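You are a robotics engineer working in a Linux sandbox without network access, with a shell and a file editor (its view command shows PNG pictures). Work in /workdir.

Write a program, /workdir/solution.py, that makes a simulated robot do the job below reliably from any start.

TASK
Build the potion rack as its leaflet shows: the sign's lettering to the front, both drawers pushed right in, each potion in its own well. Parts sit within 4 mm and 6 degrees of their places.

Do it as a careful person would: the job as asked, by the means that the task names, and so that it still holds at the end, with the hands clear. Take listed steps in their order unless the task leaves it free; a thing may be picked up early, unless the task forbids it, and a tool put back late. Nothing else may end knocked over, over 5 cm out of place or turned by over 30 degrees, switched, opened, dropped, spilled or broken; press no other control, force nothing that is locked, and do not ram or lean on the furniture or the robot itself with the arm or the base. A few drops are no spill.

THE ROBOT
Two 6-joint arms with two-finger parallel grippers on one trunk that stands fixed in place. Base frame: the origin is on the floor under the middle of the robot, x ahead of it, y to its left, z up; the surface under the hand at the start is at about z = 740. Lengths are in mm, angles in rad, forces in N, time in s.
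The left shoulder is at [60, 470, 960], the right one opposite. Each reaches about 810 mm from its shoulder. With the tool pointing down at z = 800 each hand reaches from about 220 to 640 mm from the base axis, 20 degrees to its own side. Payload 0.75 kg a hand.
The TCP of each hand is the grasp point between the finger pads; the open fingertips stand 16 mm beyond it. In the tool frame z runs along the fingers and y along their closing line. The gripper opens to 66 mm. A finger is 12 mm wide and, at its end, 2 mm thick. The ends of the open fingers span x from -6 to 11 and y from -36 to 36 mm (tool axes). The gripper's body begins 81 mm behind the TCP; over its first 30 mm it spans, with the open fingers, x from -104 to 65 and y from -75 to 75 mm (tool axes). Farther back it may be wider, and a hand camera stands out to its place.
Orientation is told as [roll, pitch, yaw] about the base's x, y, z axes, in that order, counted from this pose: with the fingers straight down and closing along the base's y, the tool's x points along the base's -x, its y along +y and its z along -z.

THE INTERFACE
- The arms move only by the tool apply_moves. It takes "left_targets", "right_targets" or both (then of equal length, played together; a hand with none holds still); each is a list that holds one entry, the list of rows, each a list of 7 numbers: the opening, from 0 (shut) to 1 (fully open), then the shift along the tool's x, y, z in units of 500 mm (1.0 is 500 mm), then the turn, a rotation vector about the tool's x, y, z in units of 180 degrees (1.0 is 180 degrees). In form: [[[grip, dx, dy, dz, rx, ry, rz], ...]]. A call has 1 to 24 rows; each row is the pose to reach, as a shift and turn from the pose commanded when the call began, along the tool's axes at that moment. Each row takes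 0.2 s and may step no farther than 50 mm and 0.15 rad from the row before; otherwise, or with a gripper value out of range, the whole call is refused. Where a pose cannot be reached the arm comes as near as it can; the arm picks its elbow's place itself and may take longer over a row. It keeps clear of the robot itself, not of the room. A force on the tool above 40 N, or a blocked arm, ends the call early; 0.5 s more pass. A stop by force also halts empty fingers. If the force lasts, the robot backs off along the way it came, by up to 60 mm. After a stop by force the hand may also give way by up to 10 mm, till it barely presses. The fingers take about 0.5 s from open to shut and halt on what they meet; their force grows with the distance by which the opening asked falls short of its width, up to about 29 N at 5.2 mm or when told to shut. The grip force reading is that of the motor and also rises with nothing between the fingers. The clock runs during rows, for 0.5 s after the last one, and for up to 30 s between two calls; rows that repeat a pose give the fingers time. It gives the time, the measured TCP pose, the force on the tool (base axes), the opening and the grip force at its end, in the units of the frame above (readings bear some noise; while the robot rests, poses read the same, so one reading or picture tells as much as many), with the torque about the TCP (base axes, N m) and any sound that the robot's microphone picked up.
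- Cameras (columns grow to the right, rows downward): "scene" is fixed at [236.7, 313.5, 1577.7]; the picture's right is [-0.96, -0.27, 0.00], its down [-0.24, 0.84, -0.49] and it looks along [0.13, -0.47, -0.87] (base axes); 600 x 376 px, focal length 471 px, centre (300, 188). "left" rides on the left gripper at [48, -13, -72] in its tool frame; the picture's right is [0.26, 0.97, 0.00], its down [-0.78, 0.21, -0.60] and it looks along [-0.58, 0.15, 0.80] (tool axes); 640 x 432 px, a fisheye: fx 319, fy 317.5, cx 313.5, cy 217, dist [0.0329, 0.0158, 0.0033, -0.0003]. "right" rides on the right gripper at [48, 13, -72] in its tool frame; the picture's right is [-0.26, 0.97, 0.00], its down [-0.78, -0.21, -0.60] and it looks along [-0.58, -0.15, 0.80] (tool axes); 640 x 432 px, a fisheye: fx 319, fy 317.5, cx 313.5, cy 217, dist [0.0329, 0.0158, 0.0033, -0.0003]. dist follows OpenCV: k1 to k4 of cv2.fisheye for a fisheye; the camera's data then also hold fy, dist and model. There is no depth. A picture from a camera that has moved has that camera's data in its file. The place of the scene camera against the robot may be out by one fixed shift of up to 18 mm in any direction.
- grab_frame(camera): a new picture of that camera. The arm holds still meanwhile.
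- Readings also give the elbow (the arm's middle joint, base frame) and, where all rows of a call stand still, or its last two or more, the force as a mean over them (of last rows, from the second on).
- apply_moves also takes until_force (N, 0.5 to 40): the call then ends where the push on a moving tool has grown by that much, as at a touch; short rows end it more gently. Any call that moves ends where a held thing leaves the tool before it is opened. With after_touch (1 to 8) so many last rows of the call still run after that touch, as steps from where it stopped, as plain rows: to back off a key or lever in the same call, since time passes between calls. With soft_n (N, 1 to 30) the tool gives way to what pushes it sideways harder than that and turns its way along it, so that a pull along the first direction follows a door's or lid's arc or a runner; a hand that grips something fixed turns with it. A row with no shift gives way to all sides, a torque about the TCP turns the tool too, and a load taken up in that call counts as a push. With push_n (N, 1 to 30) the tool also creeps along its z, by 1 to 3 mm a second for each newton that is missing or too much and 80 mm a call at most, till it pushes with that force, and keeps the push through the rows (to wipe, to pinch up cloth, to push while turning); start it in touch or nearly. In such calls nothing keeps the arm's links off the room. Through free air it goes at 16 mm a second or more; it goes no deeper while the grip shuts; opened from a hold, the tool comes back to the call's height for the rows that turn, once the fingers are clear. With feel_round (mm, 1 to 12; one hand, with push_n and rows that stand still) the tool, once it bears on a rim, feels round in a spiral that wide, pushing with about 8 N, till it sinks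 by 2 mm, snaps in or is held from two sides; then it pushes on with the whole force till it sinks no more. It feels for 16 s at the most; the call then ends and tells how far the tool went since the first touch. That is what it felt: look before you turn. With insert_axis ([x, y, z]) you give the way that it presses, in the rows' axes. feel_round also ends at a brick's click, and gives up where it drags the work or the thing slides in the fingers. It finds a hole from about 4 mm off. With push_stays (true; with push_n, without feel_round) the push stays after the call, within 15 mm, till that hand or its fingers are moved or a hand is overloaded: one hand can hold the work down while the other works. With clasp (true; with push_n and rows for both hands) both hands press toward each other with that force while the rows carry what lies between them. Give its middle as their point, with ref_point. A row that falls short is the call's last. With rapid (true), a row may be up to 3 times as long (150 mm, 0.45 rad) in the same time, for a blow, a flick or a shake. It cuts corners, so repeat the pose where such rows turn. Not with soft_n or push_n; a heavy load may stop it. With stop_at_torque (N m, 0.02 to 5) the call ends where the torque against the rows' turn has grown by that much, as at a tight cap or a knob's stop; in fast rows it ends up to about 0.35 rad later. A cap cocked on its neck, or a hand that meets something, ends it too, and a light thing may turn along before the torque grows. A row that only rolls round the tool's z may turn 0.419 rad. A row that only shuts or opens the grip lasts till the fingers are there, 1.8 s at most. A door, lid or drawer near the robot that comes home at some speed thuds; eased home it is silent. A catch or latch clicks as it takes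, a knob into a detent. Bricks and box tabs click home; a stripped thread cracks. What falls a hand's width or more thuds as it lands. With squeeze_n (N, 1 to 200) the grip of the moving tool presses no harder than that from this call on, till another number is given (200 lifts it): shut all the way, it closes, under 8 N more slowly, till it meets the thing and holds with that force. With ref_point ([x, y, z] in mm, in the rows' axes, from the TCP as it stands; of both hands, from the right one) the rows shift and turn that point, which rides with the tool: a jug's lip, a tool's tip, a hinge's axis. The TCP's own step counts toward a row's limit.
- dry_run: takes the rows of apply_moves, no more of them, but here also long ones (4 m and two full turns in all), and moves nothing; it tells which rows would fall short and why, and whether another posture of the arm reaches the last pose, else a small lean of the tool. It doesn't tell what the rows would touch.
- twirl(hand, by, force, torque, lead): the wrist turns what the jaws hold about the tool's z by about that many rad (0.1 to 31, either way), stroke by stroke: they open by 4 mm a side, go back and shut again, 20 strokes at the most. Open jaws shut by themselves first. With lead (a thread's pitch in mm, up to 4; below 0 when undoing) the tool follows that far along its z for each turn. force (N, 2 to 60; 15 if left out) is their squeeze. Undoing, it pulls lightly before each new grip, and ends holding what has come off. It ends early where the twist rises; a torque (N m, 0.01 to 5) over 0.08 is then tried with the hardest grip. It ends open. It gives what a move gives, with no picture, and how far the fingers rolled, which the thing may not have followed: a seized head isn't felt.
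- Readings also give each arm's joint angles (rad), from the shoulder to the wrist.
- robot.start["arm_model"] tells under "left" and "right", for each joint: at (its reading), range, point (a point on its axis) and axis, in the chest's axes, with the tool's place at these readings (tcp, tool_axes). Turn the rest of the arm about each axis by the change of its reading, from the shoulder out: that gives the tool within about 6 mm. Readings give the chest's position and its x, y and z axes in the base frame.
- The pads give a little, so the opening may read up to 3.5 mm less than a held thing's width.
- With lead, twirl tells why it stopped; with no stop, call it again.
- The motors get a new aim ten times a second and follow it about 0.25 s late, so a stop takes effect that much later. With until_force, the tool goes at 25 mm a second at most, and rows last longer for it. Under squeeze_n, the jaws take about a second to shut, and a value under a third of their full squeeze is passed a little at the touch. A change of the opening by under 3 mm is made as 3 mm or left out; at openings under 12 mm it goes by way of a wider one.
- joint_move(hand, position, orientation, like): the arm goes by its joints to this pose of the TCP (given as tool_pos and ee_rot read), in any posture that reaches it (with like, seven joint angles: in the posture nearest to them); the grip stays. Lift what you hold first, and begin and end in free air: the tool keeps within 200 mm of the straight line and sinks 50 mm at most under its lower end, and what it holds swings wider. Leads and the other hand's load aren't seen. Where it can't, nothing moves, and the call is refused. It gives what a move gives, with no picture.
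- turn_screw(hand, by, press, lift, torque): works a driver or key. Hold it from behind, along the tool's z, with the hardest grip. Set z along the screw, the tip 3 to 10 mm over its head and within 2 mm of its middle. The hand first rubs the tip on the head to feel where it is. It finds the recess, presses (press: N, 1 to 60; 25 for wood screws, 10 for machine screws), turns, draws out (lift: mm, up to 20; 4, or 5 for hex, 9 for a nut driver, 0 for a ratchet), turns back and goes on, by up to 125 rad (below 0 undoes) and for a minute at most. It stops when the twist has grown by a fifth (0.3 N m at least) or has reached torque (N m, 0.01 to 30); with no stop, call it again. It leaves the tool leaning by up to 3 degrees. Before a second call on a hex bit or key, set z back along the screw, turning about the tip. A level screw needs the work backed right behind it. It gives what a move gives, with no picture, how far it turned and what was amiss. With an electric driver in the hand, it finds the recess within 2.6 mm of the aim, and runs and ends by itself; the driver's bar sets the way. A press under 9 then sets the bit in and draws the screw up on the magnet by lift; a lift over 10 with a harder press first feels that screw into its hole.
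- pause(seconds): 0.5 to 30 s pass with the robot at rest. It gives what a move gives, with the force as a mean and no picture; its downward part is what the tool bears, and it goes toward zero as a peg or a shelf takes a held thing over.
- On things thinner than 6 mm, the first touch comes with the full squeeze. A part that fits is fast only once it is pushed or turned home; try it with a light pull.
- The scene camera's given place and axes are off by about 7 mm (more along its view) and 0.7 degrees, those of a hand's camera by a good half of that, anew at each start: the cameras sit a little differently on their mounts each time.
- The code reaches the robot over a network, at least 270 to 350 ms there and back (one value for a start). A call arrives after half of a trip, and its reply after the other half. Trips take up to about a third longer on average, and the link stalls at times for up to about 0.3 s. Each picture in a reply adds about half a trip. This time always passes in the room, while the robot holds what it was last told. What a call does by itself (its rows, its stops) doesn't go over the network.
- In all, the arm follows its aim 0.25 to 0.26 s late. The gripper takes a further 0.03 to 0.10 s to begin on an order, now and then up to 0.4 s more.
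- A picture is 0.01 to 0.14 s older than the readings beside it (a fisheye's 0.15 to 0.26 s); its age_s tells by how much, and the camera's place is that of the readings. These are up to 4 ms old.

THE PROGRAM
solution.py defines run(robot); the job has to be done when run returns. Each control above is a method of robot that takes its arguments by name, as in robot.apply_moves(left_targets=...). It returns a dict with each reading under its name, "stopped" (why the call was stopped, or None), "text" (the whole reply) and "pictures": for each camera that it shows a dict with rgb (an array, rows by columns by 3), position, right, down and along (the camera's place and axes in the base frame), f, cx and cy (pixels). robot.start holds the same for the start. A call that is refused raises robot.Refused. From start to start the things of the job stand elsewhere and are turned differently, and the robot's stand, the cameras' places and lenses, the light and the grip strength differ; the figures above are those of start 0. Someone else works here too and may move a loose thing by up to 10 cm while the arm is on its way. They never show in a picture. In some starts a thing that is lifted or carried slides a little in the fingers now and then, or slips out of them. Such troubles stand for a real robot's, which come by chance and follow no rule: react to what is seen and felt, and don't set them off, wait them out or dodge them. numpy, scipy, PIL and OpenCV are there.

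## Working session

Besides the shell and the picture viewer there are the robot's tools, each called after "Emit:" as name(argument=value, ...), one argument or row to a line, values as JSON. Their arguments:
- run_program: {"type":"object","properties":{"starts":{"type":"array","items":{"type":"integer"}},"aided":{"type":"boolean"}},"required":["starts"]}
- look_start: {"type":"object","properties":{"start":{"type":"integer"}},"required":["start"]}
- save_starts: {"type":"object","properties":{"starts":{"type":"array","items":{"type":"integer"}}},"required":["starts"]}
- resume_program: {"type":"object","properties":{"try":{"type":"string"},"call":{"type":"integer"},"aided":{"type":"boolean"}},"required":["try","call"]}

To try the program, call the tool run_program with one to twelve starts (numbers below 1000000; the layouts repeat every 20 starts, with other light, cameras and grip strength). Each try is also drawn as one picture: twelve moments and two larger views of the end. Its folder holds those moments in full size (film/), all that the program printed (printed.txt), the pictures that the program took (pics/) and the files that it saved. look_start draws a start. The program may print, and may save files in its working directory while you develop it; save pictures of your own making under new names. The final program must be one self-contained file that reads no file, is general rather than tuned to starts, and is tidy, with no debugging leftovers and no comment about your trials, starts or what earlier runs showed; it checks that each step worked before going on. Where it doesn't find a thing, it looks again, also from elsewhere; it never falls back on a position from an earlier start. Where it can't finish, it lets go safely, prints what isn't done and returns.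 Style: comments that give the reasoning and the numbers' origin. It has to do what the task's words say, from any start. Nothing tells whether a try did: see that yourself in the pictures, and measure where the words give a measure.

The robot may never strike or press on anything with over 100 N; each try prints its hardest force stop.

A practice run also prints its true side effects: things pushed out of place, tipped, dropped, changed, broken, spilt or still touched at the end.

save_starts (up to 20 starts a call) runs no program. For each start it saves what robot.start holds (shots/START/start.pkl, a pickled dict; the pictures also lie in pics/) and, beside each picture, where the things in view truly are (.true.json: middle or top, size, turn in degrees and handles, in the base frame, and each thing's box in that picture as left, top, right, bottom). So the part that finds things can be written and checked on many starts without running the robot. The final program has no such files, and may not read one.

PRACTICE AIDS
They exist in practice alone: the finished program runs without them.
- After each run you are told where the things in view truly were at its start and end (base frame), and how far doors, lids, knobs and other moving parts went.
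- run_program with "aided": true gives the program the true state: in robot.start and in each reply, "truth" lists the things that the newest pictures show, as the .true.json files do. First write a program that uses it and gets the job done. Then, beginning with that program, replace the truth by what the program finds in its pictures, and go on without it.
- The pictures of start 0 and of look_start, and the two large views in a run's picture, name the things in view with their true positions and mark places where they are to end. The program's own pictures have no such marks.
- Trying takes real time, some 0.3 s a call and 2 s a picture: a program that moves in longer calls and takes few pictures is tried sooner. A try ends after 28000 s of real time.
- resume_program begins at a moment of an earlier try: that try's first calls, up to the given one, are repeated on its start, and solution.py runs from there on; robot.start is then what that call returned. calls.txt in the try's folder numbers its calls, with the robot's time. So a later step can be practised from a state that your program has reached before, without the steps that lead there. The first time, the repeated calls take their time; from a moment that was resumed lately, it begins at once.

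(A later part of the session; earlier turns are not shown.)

```bash
cd /workdir; cat src/f_plan.py src/g_route.py
```

```text
from e_bench import *

# ----------------------------------------------------------------------------
# Grasps, clearances and paths
# ----------------------------------------------------------------------------

PINCH = np.array([4.4, 0, 11])  # the middle of the patch with which the fingertips hold, in the tool's frame
FAR = 25.0  # gaps beyond this aren't worked out


def gap(shape, where, other, other_where):
    """The distance between two shapes; below 0 where they overlap."""
    relative, least = inv(other_where) @ where, FAR
    if np.linalg.norm(apply(relative, shape.middle) - other.middle) < shape.radius + other.radius + FAR:
        for a, b, a_in_b in (shape, other, relative), (other, shape, inv(relative)):
            points = apply(a_in_b, a.wires)
            points = points[((points > b.low - FAR) & (points < b.high + FAR)).all(1)]
            least = min(least, b.gaps(points).min(initial=FAR))
    return least


@functools.lru_cache(None)
def hand_shape(hand_sign, opening):
    fingers = [moved(shift(y=side * opening / 2), solid) for side in (-1, 1) for solid in sum(finger_solids(side=side), [])]
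    return Shape([], fingers + palm_solids(hand_sign))


class Grasp:
    """The tool's pose in a part's frame. flaw rates it for carrying, seating_flaw for fitting the part in."""

    def __init__(self, tool, width, flaw, seating_flaw):
        self.tool, self.width, self.flaw, self.seating_flaw = tool, width, flaw, seating_flaw
        self.pinch = apply(tool, PINCH)
        self.wide, self.loose = int(min(width + 18, OPENING)), int(min(width + 10, OPENING))

    def fits(self, width):
        """The pads give, so the opening reads up to 3.5 mm less than the part's width."""
        return max(self.width - 4, 0.6) < width < self.width + 2.5


# Where each kind of part can be pinched: the point, the closing line, the width, and the two flaws.
# Only one of the places that a part's symmetry makes alike is listed.
NEVER = np.inf
PINCHES = {
    "side": [((x, 0, z), EY, 8, flaw, seating) for x, z, flaw, seating in (
        (-42, 36, 0.6, 0.3), (-22, 38, 0.3, 0), (0, 55, 0, 0.5), (2, 78, 0, 1.5), (22, 50, 0, 0.3), (22, 76, 0, 1),
        (44, 40, 0.3, 0.6), (44, 70, 0.2, 1.5), (44, 105, 0.2, 6), (44, 138, 0.3, NEVER))]
    + [((44, 0, z), EX, 24, 2, NEVER) for z in (112, 135)],
    "divider": [((x, 0, z), EY, 8, 0, seating) for x, z, seating in ((0, 36, 0.3), (-12, 36, 0), (-24, 34, 0.2))]
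    + [((0, 0, 31), EZ, 35, 3, NEVER), ((0, 0, 24), EZ, 49, 2, NEVER)],
    "tread": [((0, y, 8), EX, 42, y / 100, y / 25) for y in (0, 10, 20, 35)]
    + [((0, 66, 8), EX, 42, 0.8, NEVER), ((0, 76, 7), EZ, 14, 1, NEVER), ((-12, 0, 7), EZ, 14, 1, 3)],
    "sign": [((0, y, z), EX, 6, abs(y) / 80, abs(y) / 60) for y, z in ((0, 27), (-24, 26), (24, 26), (-48, 25), (48, 25), (-72, 22), (72, 22))]
    + [((0, y, 18), EZ, 36, 2, NEVER) for y in (-50, 0, 50)],
    "drawer": [((-19, 0, 21), EY, 56.4, 0.2, 0), ((6, 0, 21), EY, 56.4, 0, 3)]
    + [((-27.5, y, 27), EX, 5, 0.5, 0.5) for y in (-15, 15)] + [((6, y, 23), EY, 3, 1, NEVER) for y in (-26.7, 26.7)],
    "potion": [((0, 0, 21), EY, 22, 0, 0), ((0, 0, 44), EY, 9.4, 1, 2)],
}
SYMMETRIES = {"divider": 2, "tread": 2, "potion": 24}  # turns about z that leave a part the same


@functools.lru_cache(None)
def grasps_of(name):
    """All ways of coming at the pinches, every 15 degrees, in which the hand clears the part itself."""
    found = []
    for point, across, width, flaw, seating_flaw in PINCHES[name.split()[-1]]:
        for angle, sign in itertools.product(np.arange(0, 360, 7.5 if name == 'tread' else 15), (1, -1)):
            along = rot(across * angle * DEG) @ np.roll(across, 1)
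            tool = pose(point, np.column_stack([np.cross(sign * across, along), sign * across, along])) @ shift(*-PINCH)
            grasp = Grasp(tool, width, flaw, seating_flaw)
            room = min(gap(hand_shape(0, grasp.wide), tool @ shift(z=-back), SHAPES[name], np.eye(4)) for back in (0, 20, 45))
            if room > 4 and gap(hand_shape(0, int(width + 3)), tool, SHAPES[name], np.eye(4)) > 0.3:
                found.append(grasp)
    return found


def symmetries_of(name):
    count = SYMMETRIES.get(name.split()[-1], 1)
    return [turn(EZ, 360 * k / count) for k in range(count)]


def posture_flaw(arm, tools):
    """Rates the postures for a stack of tool poses; infinite where the arm can't work in them."""
    tools = shift(*-arm.error.state[12:15]) @ tools
    q = arm.kinematics.joints(tools) - arm.error.state[:6]
    stretch, wrist = arm.kinematics.stretch(tools), q[..., 4] / DEG
    margin = np.minimum(q - arm.kinematics.limits[:, 0], arm.kinematics.limits[:, 1] - q).min(-1)
    # The arm is straight at 606 mm. A straight wrist is singular, and a folded one nears the forearm.
    flaw = (np.maximum(stretch - 555, 0) / 25) ** 2 + (np.maximum(45 - wrist, 0) / 12) ** 2
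    flaw = flaw + (np.maximum(wrist - 92, 0) / 12) ** 2 + 0.1 * q[..., 3] ** 2 + 0.03 * q[..., 5] ** 2
    return np.where((stretch < 598) & (wrist > 22) & (wrist < 112) & (margin > 0.12), flaw, np.inf)


def crowding(arm, opening, tools, obstacles):
    """Rates how near the hand comes to the obstacles in these poses; infinite where it might touch."""
    shape, flaw = hand_shape(arm.kinematics.hand_sign, opening), 0.0
    for body in obstacles:
        where = body.pose
        least = min(gap(shape, tool, body.shape, where) for tool in tools)
        if least < (2 if body.name in ("board", "plinth") else 3.5):
            return np.inf
        flaw += (max(12 - least, 0) / 5) ** 2 * (0.3 if body.name in ("board", "plinth") else 1)
    return flaw


def forearm_points(arm, q):
    points = arm.kinematics.frames(q + arm.error.state[:6])[0]
    return np.linspace(points[2], points[3], 8)


def room_at(bench, arm, q):
    """The least gap between the arm, with what it holds, and all else."""
    tool, other = arm.error.true_pose(q), bench.other(arm)
    moving = [(hand_shape(arm.kinematics.hand_sign, int(max(arm.opening, arm.width))), tool)]
    if arm.held:
        moving.append((arm.held.shape, tool @ arm.held.local))
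    obstacles = bench.obstacles(arm.held) + other.bodies
    least = min(gap(*mover, body.shape, body.pose) for mover in moving for body in obstacles)
    # A forearm is taken as 40 mm in radius.
    own, others = forearm_points(arm, q), forearm_points(other, other.q)
    least = min([least, np.linalg.norm(own[:, None] - others, axis=2).min() - 80]
                + [shape.gaps(apply(inv(where), others)).min() - 40 for shape, where in moving]
                + [body.shape.gaps(apply(inv(body.pose), own)).min() - 40 for body in obstacles])
    return least


def raised(arm, q, height):
    """The posture so much higher, drawn in toward the shoulder as far as the reach asks for."""
    tool = shift(z=height) @ arm.kinematics.tool(q)
    inward = unit((arm.kinematics.shoulder - apply(tool, (0, 0, -HAND))) * (1, 1, 0))
    for _ in range(30):
        if arm.kinematics.stretch(tool) > 590:
            tool = shift(*8 * inward) @ tool
    return arm.kinematics.joints(tool)


def plan_path(bench, arm, goal):
    """Postures, one to a row, that lead to the goal posture: straight if there is room, else over the top."""
    def spaced(*corners):
        path = []
        for a, b in zip(corners, corners[1:]):
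            steps = int(np.abs((b - a) / (0.05, 0.05, 0.07, 0.1, 0.1, 0.12)).max()) + 1
            path.extend(np.linspace(a, b, steps + 1)[1:])
        return path

    def has_room(path, wanted):
        # Near its two ends, a path needn't have more room than the ends have.
        for k in random.permutation(len(path)):
            needed = min(wanted, ends[0] - 1 + 2 * k, ends[1] - 1 + 2 * (len(path) - 1 - k))
            if path[k][4] < 0.25 or room_at(bench, arm, path[k]) < needed:
                return False
        return True

    random, start = np.random.default_rng(0), arm.q
    ends = room_at(bench, arm, start), room_at(bench, arm, goal)
    heights = sorted(itertools.product((0, 50, 110, 180), repeat=2), key=sum)
    for wanted, strays in (20, 0), (20, 1), (12, 0), (12, 3), (6, 3):
        for (first, last), _ in itertools.product(heights, range(max(strays, 1))):
            corners = [start] + [raised(arm, start, first)] * (first > 0) + [raised(arm, goal, last)] * (last > 0) + [goal]
            if strays:
                k = 1 + (first > 0)
                corners.insert(k, (corners[k - 1] + corners[k]) / 2 + random.normal((0, -0.3, 0, 0, 0, 0), (0.25, 0.2, 0.25, 0.4, 0.3, 0.7)))
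            limits = arm.kinematics.limits
            if all(((q > limits[:, 0]) & (q < limits[:, 1])).all() for q in corners[1:]) and has_room(spaced(*corners), wanted):
                return spaced(*corners)
    return None
from f_plan import *

# ----------------------------------------------------------------------------
# Which hand takes a part how, and whether it has to change hands on the way
# ----------------------------------------------------------------------------

LIFT = 35.0  # clears the 12 mm rails and the 14 mm slots with room to spare
STAND_OFF = 60.0  # from so far back along the fingers the camera has the whole pinch in view
NEAR_OFF = 26.0  # the last stop: the fingertips are still outside the part
PEEP = 50  # an opening at which the camera sees well between the fingers
STANDS_ALONE = ("tread", "drawer", "potion")


class Hold:
    """An arm with a grasp. The part is relabelled by twin, one of its symmetries; way is how it is fitted in."""

    def __init__(self, flaw, arm, grasp, twin=np.eye(4), way=None):
        self.flaw, self.arm, self.grasp, self.twin, self.way = flaw, arm, grasp, twin, way


def best_holds(bench, part, where, pairs, ways, opening):
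    """For each pair of arm and grasp, the best twin and way at this pose of the part; best first.

    A way's steps are displacements, in the part's axes: the hand carries the part through them, and it
    comes or goes with open fingers at the last one.
    """
    obstacles, holds = bench.obstacles(part), []
    options = list(itertools.product(symmetries_of(part.name), ways))
    twins = np.array([twin for twin, _ in options])
    passing = np.array([[where @ step for step in way.steps] for _, way in options])
    backs = np.array([shift(z=-back) for back in (0, 25, STAND_OFF)])
    for arm, grasp in pairs:
        tools = twins @ grasp.tool
        carried = passing @ tools[:, None]
        free = carried[:, -1:] @ backs
        flaws = posture_flaw(arm, np.concatenate([free, carried[:, :-1]], 1))
        flaws = (flaws.max(1) + flaws[:, 0]) / 2 + [way.flaw(arm, apply(twin, grasp.pinch)) for twin, way in options]
        best = Hold(np.inf, arm, grasp)
        for k in np.argsort(flaws)[:12]:
            if flaws[k] < best.flaw - 0.1:
                flaw = flaws[k] + crowding(arm, getattr(grasp, opening), free[k], obstacles)
                if flaw < best.flaw:
                    flaw += crowding(arm, int(grasp.width), carried[k, :-1], obstacles) / 2
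                if flaw < best.flaw:
                    best = Hold(flaw, arm, grasp, *options[k])
        if best.flaw < np.inf:
            holds.append(best)
    return sorted(holds, key=lambda hold: hold.flaw)


class Upward:
    def __init__(self, where):
        self.steps = [inv(where) @ shift(z=LIFT) @ where, np.eye(4)]

    def flaw(self, arm, pinch):
        return 0.0


def pickups(bench, part, where, pairs=None):
    pairs = pairs or list(itertools.product(bench.arms, grasps_of(part.name)))
    holds = best_holds(bench, part, where, pairs, [Upward(where)], "wide")
    for hold in holds:
        hold.flaw += hold.grasp.flaw
    return sorted(holds, key=lambda hold: hold.flaw)


def seatings(bench, part, place, pairs):
    pairs = [(arm, grasp) for arm, grasp in pairs if grasp.seating_flaw < NEVER]
    holds = best_holds(bench, part, place.pose, pairs, place.ways, "loose")
    for hold in holds:
        hold.flaw += hold.grasp.seating_flaw
    return sorted(holds, key=lambda hold: hold.flaw)


def meeting(bench, part, giver, taker, twin):
    """The best pose of the part in the air for passing it on, with its flaw; None if the hands would clash."""
    given, taken = giver.grasp.tool, twin @ taker.grasp.tool
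    hands = [hand_shape(hold.arm.kinematics.hand_sign, hold.grasp.wide) for hold in (giver, taker)]
    room = min(gap(hands[0], given @ shift(z=-a), hands[1], taken @ shift(z=-b)) for a, b in ((0, 0), (25, 0), (0, 25)))
    if room < 12 or given[:3, 2] @ taken[:3, 2] > 0.45:
        return None
    # The hands come from their own sides. The turn about the line between them and the place are free.
    across = unit(given[:3, 2] - taken[:3, 2]) * giver.arm.kinematics.hand_sign
    other = unit(np.cross(across, np.roll(given[:3, 1], 1) + 0.1 * given[:3, 0]))
    centred = inv(pose((given[:3, 3] + taken[:3, 3]) / 2, np.column_stack([other, across, np.cross(other, across)])))
    wheres = np.array([shift(x, y, z) @ turn(EX, roll) @ turn(EY, angle) @ centred
                       for x, y, z, roll, angle in itertools.product((300, 360, 420), (-60, 0, 60), (900, 950, 1000),
                                                                     (-25, 0, 25), range(0, 360, 30))])
    flaws = (wheres[:, 2, 3] - 900) / 500 + (max(20 - room, 0) / 5) ** 2
    for hold, tool in (giver, given), (taker, taken):
        flaws = flaws + np.maximum(*(posture_flaw(hold.arm, wheres @ tool @ shift(z=-back)) for back in (0, STAND_OFF)))
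    for k in np.argsort(flaws)[:60]:
        moving = [(part.shape, wheres[k])] + [(hand, wheres[k] @ tool @ shift(z=-back))
                                              for hand, tool in zip(hands, (given, taken)) for back in (0, STAND_OFF)]
        if flaws[k] < np.inf and all(gap(*mover, body.shape, body.pose) >= FAR for mover in moving for body in bench.obstacles(part)):
            return flaws[k], wheres[k]
    return None


def free_spots(bench, part):
    """Upright poses on the board that leave the part well clear of all else, the handiest first."""
    yaws = {"tread": (0, 30, 60, 90, 120, 150), "drawer": (0, 60, -60)}.get(part.name, (0,))
    spots = [bench.board.pose @ shift(x, y) @ turn(EZ, yaw)
             for x in range(-155, 0, 15) for y in range(-300, 301, 30) for yaw in yaws]
    spots.sort(key=lambda spot: np.hypot(spot[0, 3] - 330, spot[1, 3]))
    board = bench.board.shape
    for spot in spots:
        corners = apply(inv(bench.board.pose) @ spot, part.shape.corners)[:, :2]
        if ((corners > board.low[:2] + 3) & (corners < board.high[:2] - 3)).all() and all(
                gap(part.shape, spot, body.shape, body.pose) > 18 for body in bench.things[1:] if body is not part):
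            if gap(part.shape, shift(z=4) @ spot, board, bench.board.pose) > 3.9:
                yield spot


class Route:
    """The next moves for a part: its first hold, then straight to its seat, to the other hand or to a spot."""

    def __init__(self, flaw, first, seat=None, taker=None, meeting=None, spot=None):
        self.flaw, self.first, self.seat, self.taker, self.meeting, self.spot = flaw, first, seat, taker, meeting, spot


def plan_route(bench, part, place):
    everything = list(itertools.product(bench.arms, grasps_of(part.name)))
    holder = next((arm for arm in bench.arms if arm.held is part), None)
    firsts = [Hold(0.0, holder, holder.grasp)] if holder else pickups(bench, part, part.pose)
    seats = seatings(bench, part, place, everything + ([(holder, holder.grasp)] if holder else []))
    seat_of = {(seat.arm, seat.grasp): seat for seat in seats}
    routes = [Route(first.flaw + seat_of[first.arm, first.grasp].flaw, first, seat=seat_of[first.arm, first.grasp])
              for first in firsts if (first.arm, first.grasp) in seat_of]
    best = min(routes, key=lambda route: route.flaw, default=Route(np.inf, None))
    upright = holder or part.pose[2, 2] > 0.9

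    # Setting a part down is safer than passing it through the air, so it counts as the smaller flaw.
    if firsts and seats and upright and part.name.split()[-1] in STANDS_ALONE and best.flaw > firsts[0].flaw + seats[0].flaw + 3:
        few = [[hold for arm in bench.arms for hold in [h for h in holds if h.arm is arm][:8]] for holds in (firsts, seats)]
        for spot in itertools.islice(free_spots(bench, part), 30):
            legs = []
            for holds in few:
                before = {(hold.arm, hold.grasp): hold for hold in holds}
                legs.append(min(((there.flaw + before[there.arm, there.grasp].flaw, before[there.arm, there.grasp], there)
                                 for there in pickups(bench, part, spot, list(before))), key=lambda leg: leg[0], default=(np.inf,)))
            if legs[0][0] + legs[1][0] + 3 < best.flaw:
                best = Route(legs[0][0] + legs[1][0] + 3, legs[0][1], spot=spot @ legs[0][2].twin)

    pairs = sorted(((first.flaw + seat.flaw + 4, k, n) for k, first in enumerate(firsts[:150]) for n, seat in enumerate(seats)
                    if first.arm is not seat.arm))
    twins, met = symmetries_of(part.name), 0
    for flaw, k, n in pairs[:3000]:
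        for twin in twins[::max(len(twins) // 4, 1)] if flaw < best.flaw and met < 25 else ():
            found = meeting(bench, part, firsts[k], seats[n], twin)
            met += found is not None
            if found and flaw + found[0] < best.flaw:
                best = Route(flaw + found[0], firsts[k], taker=Hold(0.0, seats[n].arm, seats[n].grasp, twin), meeting=found[1])
    return best if best.first else None
```

```bash
cd /workdir; cat src/h_places.py src/i_act.py src/j_find.py
```

```text
from g_route import *

# ----------------------------------------------------------------------------
# The places in the rack and the ways into them
# ----------------------------------------------------------------------------


class Way:
    """How a part is felt into an opening with 0.4 mm of play a side, by a hand that is steady to 1 mm.

    The part comes in tilted and a little aside, so that one corner is sure to dip into the opening. Dragged
    under a light push, that corner meets the opening's wall just as the rest of the part is free to drop in.
    A displacement is the pivot's shift from its place (mm) and the part's turn (degrees, a rotation vector).
    entry is the displacement at the first touch, and end the one at which the fingers let go. Each sweep
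    is a direction, the shift to be reached along it, and the depth that ends it sooner.
    """

    def __init__(self, pivot, entry, sweeps, end=(0, 0, 0, 0, 0, 0), inward=-EZ):
        self.pivot, self.entry, self.end = (np.array(vector, float) for vector in (pivot, entry, end))
        self.sweeps, self.inward = sweeps, inward
        self.steps = [self.displaced(displacement) for displacement in (self.before(20), self.entry, self.end)]

    def before(self, mm):
        return self.entry - np.concatenate([self.inward * mm, np.zeros(3)])

    def displaced(self, displacement):
        return pose(self.pivot + displacement[:3], rot(displacement[3:] * DEG)) @ shift(*-self.pivot)

    def displacement(self, displaced):
        return np.concatenate([apply(displaced, self.pivot) - self.pivot, rotvec(displaced[:3, :3]) / DEG])

    def flaw(self, arm, pinch):
        """Pressing on a corner twists the part in the fingers the more, the farther off to the side they hold it.
        A drag toward the arm's shoulder turns that joint's friction round, and the light push gets heavy."""
        outward = unit(EX + arm.kinematics.hand_sign * EY)
        return (np.linalg.norm(np.cross(pinch - self.pivot, self.inward)) / 60) ** 2 + 1 - self.sweeps[0][0] @ outward


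def plate_ways(front, back):
    """One end of the tab dips into the slot, is drawn across it, and then along it to the slot's end."""
    wedged = (back - front) * np.sin(7 * DEG) + 2  # any deeper, and the whole tab must be in the slot
    return [Way((x, 0, 0), (-3.5 * end, -1.8 * side, 14, -3 * side, 7 * end, 0), [(side * EY, 3, 3), (end * EX, 0, wedged)])
            for x, end in ((front, -1), (back, 1)) for side in (-1, 1)]


def tread_ways(height):
    """The front edge is low. The sides lean by 3.3 degrees in their slots before the holes slide on the pegs."""
    return [Way((0, 0, 0), (-2, -1.3 * side, 12.6, 0, -7, 0), [(side * EY, 1.5 + height / 17, 4), (EX, 1.5, 4)],
                (0, 0, 1.2, 0, -2.5, 0)) for side in (-1, 1)]


def sign_ways():
    """First its notches drop over the forks' back prongs. Then it is drawn forward, into the forks:
    under a drag the other way the rack would tip."""
    return [Way((-3, 0, 0), (3.5, -2.5 * side, 19.5, 0, -10, 0), [(side * EY, 2.5 + 164 / 17, 4), (-EX, 2.5, 11)]) for side in (-1, 1)]


def drawer_ways():
    """One back corner leads. 40 mm short of home the drawer stands firmly, and the fingers are still outside."""
    return [Way((42, 28.2 * side, 0), (-68, -2.2 * side, 2.5, 0, 0, -6 * side), [(side * EY, 2.5, 5)], (-42, 0, 1, 0, 0, 0), EX)
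            for side in (-1, 1)]


def potion_ways():
    return [Way(11 * toward, (*(-2.2 * toward[:2]), 7, *(7 * np.cross(EZ, toward))), [(toward, 2.5, 4)])
            for toward in (unit(EX + EY), unit(EX - EY))]


# How far each kind of part can be from its place while it sits in it: mm along and degrees about x, y and z.
PLAYS = {"side": (0.4, 0.4, 0.1, 3.5, 0.3, 0.7), "divider": (0.4, 0.4, 0.1, 3.5, 0.3, 1), "tread": (0.8, 5, 0.5, 0.4, 1, 0.7),
         "sign": (1.2, 8, 0.5, 0.4, 4, 0.8), "drawer": (0.8, 1, 0.2, 0.3, 0.3, 1.5), "potion": (1.5, 3, 0.5, 2, 2, 0.1)}


class Place:
    """Where a part belongs, in the plinth's frame, and the places of the parts that it sits on."""

    def __init__(self, plinth, title, at, ways, supports=()):
        self.plinth, self.title, self.local, self.ways, self.supports = plinth, title, shift(*at), ways, supports
        self.name = title if "potion" in title else title.split()[-1]
        self.play, self.part = np.multiply(PLAYS[title.split()[-1]], (1, 1, 1, DEG, DEG, DEG)), None

    @property
    def pose(self):
        """The place follows the parts under it within their play."""
        plinth, strays = self.plinth.pose, []
        for support in self.supports:
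            if support.part:
                shape = support.part.shape
                nearest = np.clip((inv(support.local) @ self.local)[:3, 3], shape.low, shape.high)
                strays.append(apply(inv(plinth) @ support.part.pose, nearest) - apply(support.local, nearest))
        return plinth @ shift(*np.mean(strays or [np.zeros(3)], axis=0)) @ self.local


def leaflet_steps(plinth):
    """The leaflet's steps 2 to 9 (the plinth of step 1 lies ready); left and right are as seen from the front."""
    def both(titles, x, y, z, ways, supports=()):
        return [Place(plinth, title, (x, y * side, z), ways, supports) for title, side in zip(titles, (1, -1))]

    sides = both(("left side", "right side"), 6, SIDE_Y, 6, plate_ways(-36, 34))
    lower = Place(plinth, "lower tread", (-29, 0, 56), tread_ways(48), sides)
    upper = Place(plinth, "upper tread", (15, 0, 98), tread_ways(90), sides)
    return [sides,
            [Place(plinth, "divider", (-13, 0, 6), plate_ways(-22, 22))],
            [lower],
            [upper],
            [Place(plinth, "sign", (50, 0, 150), sign_ways(), sides)],
            both(("left drawer", "right drawer"), -19, 33, PLINTH_TOP, drawer_ways()),
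            both(("blue potion", "green potion"), 15, WELL_Y, 98 + WELL_FLOOR, potion_ways(), [upper]),
            both(("red potion", "yellow potion"), -29, WELL_Y, 56 + WELL_FLOOR, potion_ways(), [lower])]
from h_places import *

# ----------------------------------------------------------------------------
# Taking a part, passing it on and setting it down
# ----------------------------------------------------------------------------


def travel(bench, arm, tool):
    """Brings the hand to a true pose along a path that clears everything."""
    arm.resync()
    path = plan_path(bench, arm, arm.error.joints_for(tool))
    if path is None:
        raise Mishap(f"no free path for the {arm.name} arm")
    arm.trim[:] = 0
    arm.play(path)


def park(bench, arm):
    """High and off to its own side, out of the other arm's way and of the scene camera's view."""
    parked = pose(arm.kinematics.shoulder + (250, -20 * arm.kinematics.hand_sign, 60), FINGERS_DOWN)
    if apart(arm.hand.pose, parked)[0] > 60:
        travel(bench, arm, parked)


def viewpoint(bench, arm, target, direction, distance):
    """The rating and the tool's pose for a view of the target from about that direction and distance."""
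    random = np.random.default_rng(0)
    directions = unit(unit(np.asarray(direction, float)) + random.normal(0, 0.25, (60, 3)) * np.linspace(0, 1.5, 60)[:, None])
    cameras = []
    for along in directions:
        right = unit(np.cross(along, (0.1, 1, 0)))
        camera = pose(target - along * distance, np.column_stack([right, np.cross(along, right), along]))
        cameras += [camera @ turn(EZ, roll) for roll in range(0, 360, 20)]
    # The fingers fill the lower half of the picture, so the target is put 15 degrees above the middle.
    tools = np.array(cameras) @ turn(EX, -15) @ inv(arm.camera.local)
    flaws = posture_flaw(arm, tools) + 10 * (1 - np.array(cameras)[:, :3, 2] @ directions[0])
    for k in np.argsort(flaws)[:40]:
        if flaws[k] < np.inf and room_at(bench, arm, arm.error.joints_for(tools[k])) > 22:
            return flaws[k], tools[k]
    return np.inf, None


def sight(bench, arm, part):
    if not bench.look(arm, part):
        raise Mishap(f"the {part.name} isn't where it was")


def close_on(bench, part, hold):
    """Comes at the part along the fingers, checking its place twice on the way, and shuts them on it."""
    arm, grasp = hold.arm, hold.grasp

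    def tool(back):
        return part.pose @ hold.twin @ grasp.tool @ shift(z=-back)

    arm.opening = grasp.wide
    planned = tool(0)
    travel(bench, arm, tool(STAND_OFF))
    for _ in range(2):
        sight(bench, arm, part)
        if max(np.divide(apart(planned, tool(0)), (8, 8))) > 1 and part.parent is None:
            raise Mishap(f"the {part.name} has moved, so its grasp has to be planned anew")
        arm.settle(tool(NEAR_OFF), 1.5, 1.0, 3)
    arm.move(tool(0), 8)
    if apart(arm.hand.pose, tool(0))[0] < 6:
        arm.settle(tool(0), 1.5, 1.0, 2)
        arm.grip(0)
    if not grasp.fits(arm.width):
        arm.grip(min(arm.width + 6, grasp.wide))
        arm.move(arm.hand.pose @ shift(z=-STAND_OFF), 10)
        raise Mishap(f"the fingers missed the {part.name}")


def hold_fast(part, hold):
    arm = hold.arm
    arm.held, arm.grasp = part, hold.grasp
    part.attach(arm.hand, hold.grasp.tool, PINCH)
    if part.place:
        part.place.part = part.place = None


def let_go(arm):
    """Opens the fingers a little and draws them back the way they came."""
    part, where = arm.held, arm.held.pose
    arm.held = None
    if part.parent is arm.hand:
        part.lay(where, 1.5, 2)
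    arm.grip(arm.grasp.loose)
    arm.move(arm.hand.pose @ shift(z=-STAND_OFF), 10)


def pick_up(bench, part, hold):
    arm = hold.arm
    park(bench, bench.other(arm))
    close_on(bench, part, hold)
    hold_fast(part, hold)
    arm.move(shift(z=LIFT) @ arm.hand.pose, 8)
    sight(bench, arm, part)


def hand_over(bench, part, giver, taker, meeting):
    travel(bench, giver, meeting @ inv(part.local))
    sight(bench, giver, part)
    part.doubt = part.doubt + spread(3, 1, shift(*part.shape.middle))  # the two hands' errors differ by about so much
    close_on(bench, part, taker)
    hold_fast(part, taker)
    let_go(giver)
    sight(bench, taker.arm, part)
    park(bench, giver)


def put_down(bench, arm, spot):
    part = arm.held
    travel(bench, arm, shift(z=LIFT) @ spot @ inv(part.local))
    sight(bench, arm, part)
    arm.move(shift(z=6) @ spot @ inv(part.local), 10)
    postures = arm.line(spot @ inv(part.local), 2)
    arm.play(postures)
    arm.play(postures[-1:], force=-2 * EZ)
    let_go(arm)
    part.lay(shift(z=spot[2, 3] - part.pose[2, 3]) @ part.pose, 2, 3)
    sight(bench, arm, part)
from i_act import *

# ----------------------------------------------------------------------------
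# Finding things that may be anywhere
# ----------------------------------------------------------------------------

# The turns that put each kind of part on its other resting faces.
ON_SIDE, ON_OTHER_SIDE, ON_BACK, ON_FRONT, ON_HEAD = (turn(*how) for how in ((EX, 90), (EX, -90), (EY, 90), (EY, -90), (EY, 180)))
TUMBLES = {"side": [ON_SIDE, ON_OTHER_SIDE], "divider": [ON_SIDE], "tread": [ON_HEAD, ON_BACK], "sign": [ON_BACK, ON_FRONT],
           "drawer": [ON_SIDE, ON_OTHER_SIDE, ON_BACK, ON_HEAD], "potion": [ON_SIDE]}


@functools.lru_cache(None)
def skin_of(name):
    """Points all over a shape's surface, as rays from all sides meet it, with their normals and materials."""
    shape, random, found = SHAPES[name], np.random.default_rng(0), []
    for eye in shape.middle + 2000 * unit(random.normal(size=(80, 3))):
        rays = unit(shape.middle + random.uniform(-1, 1, (80, 3)) * shape.radius - eye)
        depth, solid, normal = shape.cast(eye, rays)
        found.append(np.column_stack([eye + rays * np.minimum(depth, 1e6)[:, None], normal, shape.materials[solid]])[depth < np.inf])
    found = random.permutation(np.vstack(found))[:160]
    return found[:, :3], found[:, 3:6], found[:, 6].astype(int)


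class Search:
    """Finds a thing in one picture: its colours suggest poses, and its edges decide among them.

    A guess is a row of: resting face, x and y of the middle, yaw, and two angles of lean.
    """

    STRIDE = 2  # px

    def __init__(self, view, known, board_level):
        self.view, self.known, self.random = view, known, np.random.default_rng(0)
        coarse = view.rgb[::self.STRIDE, ::self.STRIDE]
        self.width = coarse.shape[1]
        pixels = self.STRIDE * np.indices(coarse.shape[:2])[::-1].reshape(2, -1).T.astype(float)
        self.rays, self.tone = view.rays(pixels), tones(coarse).reshape(-1, 3) - view.cast

        # A pixel speaks for a part as far as it fits that part better than what else could be there:
        # a known thing, or else the colour that prevails round about.
        self.depth, _, material, upward, _ = view.render(known, pixels)
        mean, deviation = expected_tones(material, upward)
        prevailing = tones(cv2.medianBlur(np.clip(coarse, 0, 255).astype(np.uint8), 61)).reshape(-1, 3) - view.cast
        mean[material < 0], deviation[material < 0] = prevailing[material < 0], TONE_SPREAD[0]
        self.explained = np.where(view.shows(pixels), np.maximum(likeness(self.tone, mean, deviation), 0.3), 1)

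        # The heights of the broad surfaces on which a part could have come to rest, on a 5 mm grid.
        grid = np.stack([*np.mgrid[0:800:5, -700:700:5], np.full((160, 280), board_level - 9)], -1).reshape(-1, 3)
        eye, heights = np.array([400, 0, 1e4]), grid[:, 2].astype(float)
        for body in known:
            if not body.shape.is_rough.all() and body.shape not in FINGER_SHAPES.values():
                reach = body.shape.cast(apply(inv(body.pose), eye), unit(grid - eye) @ body.pose[:3, :3])[0]
                heights = np.maximum(heights, eye[2] + reach * unit(grid - eye)[:, 2])
        self.levels = cv2.morphologyEx(heights.reshape(160, 280), cv2.MORPH_OPEN, np.ones((6, 6)))

    def _poses(self, shape, rests, guesses):
        axes = Rotation.from_euler("zxy", guesses[:, 3:]).as_matrix() @ rests[guesses[:, 0].astype(int)]
        cells = np.clip((guesses[:, 1:3] + (0, 700)) / 5 + 0.5, 0, (159, 279)).astype(int)
        lowest = (axes[:, 2] @ (shape.corners - shape.middle).T).min(1)
        return axes, np.column_stack([guesses[:, 1:3], self.levels[cells[:, 0], cells[:, 1]] - lowest]) - axes @ shape.middle

    def _rate(self, name, evidence, axes, origins):
        """The evidence that each pose would account for, and the share of the thing that would be in sight."""
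        points, normals, materials = skin_of(name)
        eye = self.view.camera.pose
        sight = points @ axes.transpose(0, 2, 1) + (origins - eye[:3, 3])[:, None]
        normals = normals @ axes.transpose(0, 2, 1)
        distance = np.linalg.norm(sight, axis=2)
        area = np.maximum(-(sight * normals).sum(2), 0) / distance ** 3
        pixels = self.view.project(sight @ eye[:3, :3])
        shown = self.view.shows(pixels)
        index = (pixels * shown[..., None] / self.STRIDE + 0.5).astype(int) @ (1, self.width)
        shown &= distance < self.depth[index] + 10
        value = evidence[materials, (normals[..., 2] < 0.7).astype(int), index]
        return (area * shown * value).sum(1), (area * shown).sum(1) / area.sum(1)

    def suggestions(self, name, rests, lean=0.0, extra=()):
        """Breeds poses that cover the pixels which speak for the thing. Gives the best few that differ."""
        shape, (points, _, materials), random = SHAPES[name], skin_of(name), self.random
        rests = np.array(rests)[:, :3, :3]
        evidence = np.zeros((len(COLOURS), 2, len(self.tone)), np.float32)
        for material, facing in itertools.product(np.unique(materials), (0, 1)):
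            evidence[material, facing] = likeness(self.tone, TONES[material, facing], TONE_SPREAD[facing] * TONE_SLACK[material]) - self.explained

        # Each first guess puts some point of the thing on some promising pixel.
        promise = np.maximum(evidence.max((0, 1)), 0).astype(float) ** 3 * (self.rays[:, 2] < -0.2) + 1e-12
        count = 3000 * len(rests)
        rays, eye = self.rays[random.choice(len(promise), count, p=promise / promise.sum())], self.view.camera.pose[:3, 3]
        guesses = np.column_stack([random.integers(len(rests), size=count), np.zeros((count, 2)),
                                   random.uniform(-np.pi, np.pi, count), random.normal(0, lean, (count, 2))])
        points = points[random.integers(len(points), size=count), :, None]
        for _ in range(3):
            axes, origins = self._poses(shape, rests, guesses)
            at = origins + (axes @ points)[..., 0]
            guesses[:, 1:3] += (eye + rays * (at[:, 2:] - eye[2]) / np.minimum(rays[:, 2:], -0.2) - at)[:, :2]
        guesses = np.vstack([guesses, *extra])

        for scale in 1, 0.7, 0.5, 0.3, 0.2, 0.1, 0:
            axes, origins = self._poses(shape, rests, guesses)
            values, shares = self._rate(name, evidence, axes, origins)
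            order = np.argsort(-values)
            niches = np.round(guesses[order, :4] / (1, 15 + shape.radius / 2, 15 + shape.radius / 2, 0.8))
            best = order[np.sort(np.unique(niches, axis=0, return_index=True)[1])[:60]]
            steps = random.normal(0, (0, shape.radius / 6, shape.radius / 6, 0.25, lean / 2, lean / 2), (25, len(best), 6))
            guesses = (guesses[best] + steps * scale * (np.arange(25) > 0)[:, None, None]).reshape(-1, 6)

        kept = []
        for k in best:
            where = pose(origins[k], axes[k])
            if values[k] > max(0.4 * values[best[0]], 0) and shares[k] > 0.5 and not any(alike(name, where, other) for other in kept):
                kept.append(where)
        return kept[:6]


def alike(name, a, b):
    middle = SHAPES[name].middle
    turned = min(apart(a @ twin, b)[1] for twin in symmetries_of(name))
    return np.linalg.norm(apply(a, middle) - apply(b, middle)) < 8 and turned < 15
```

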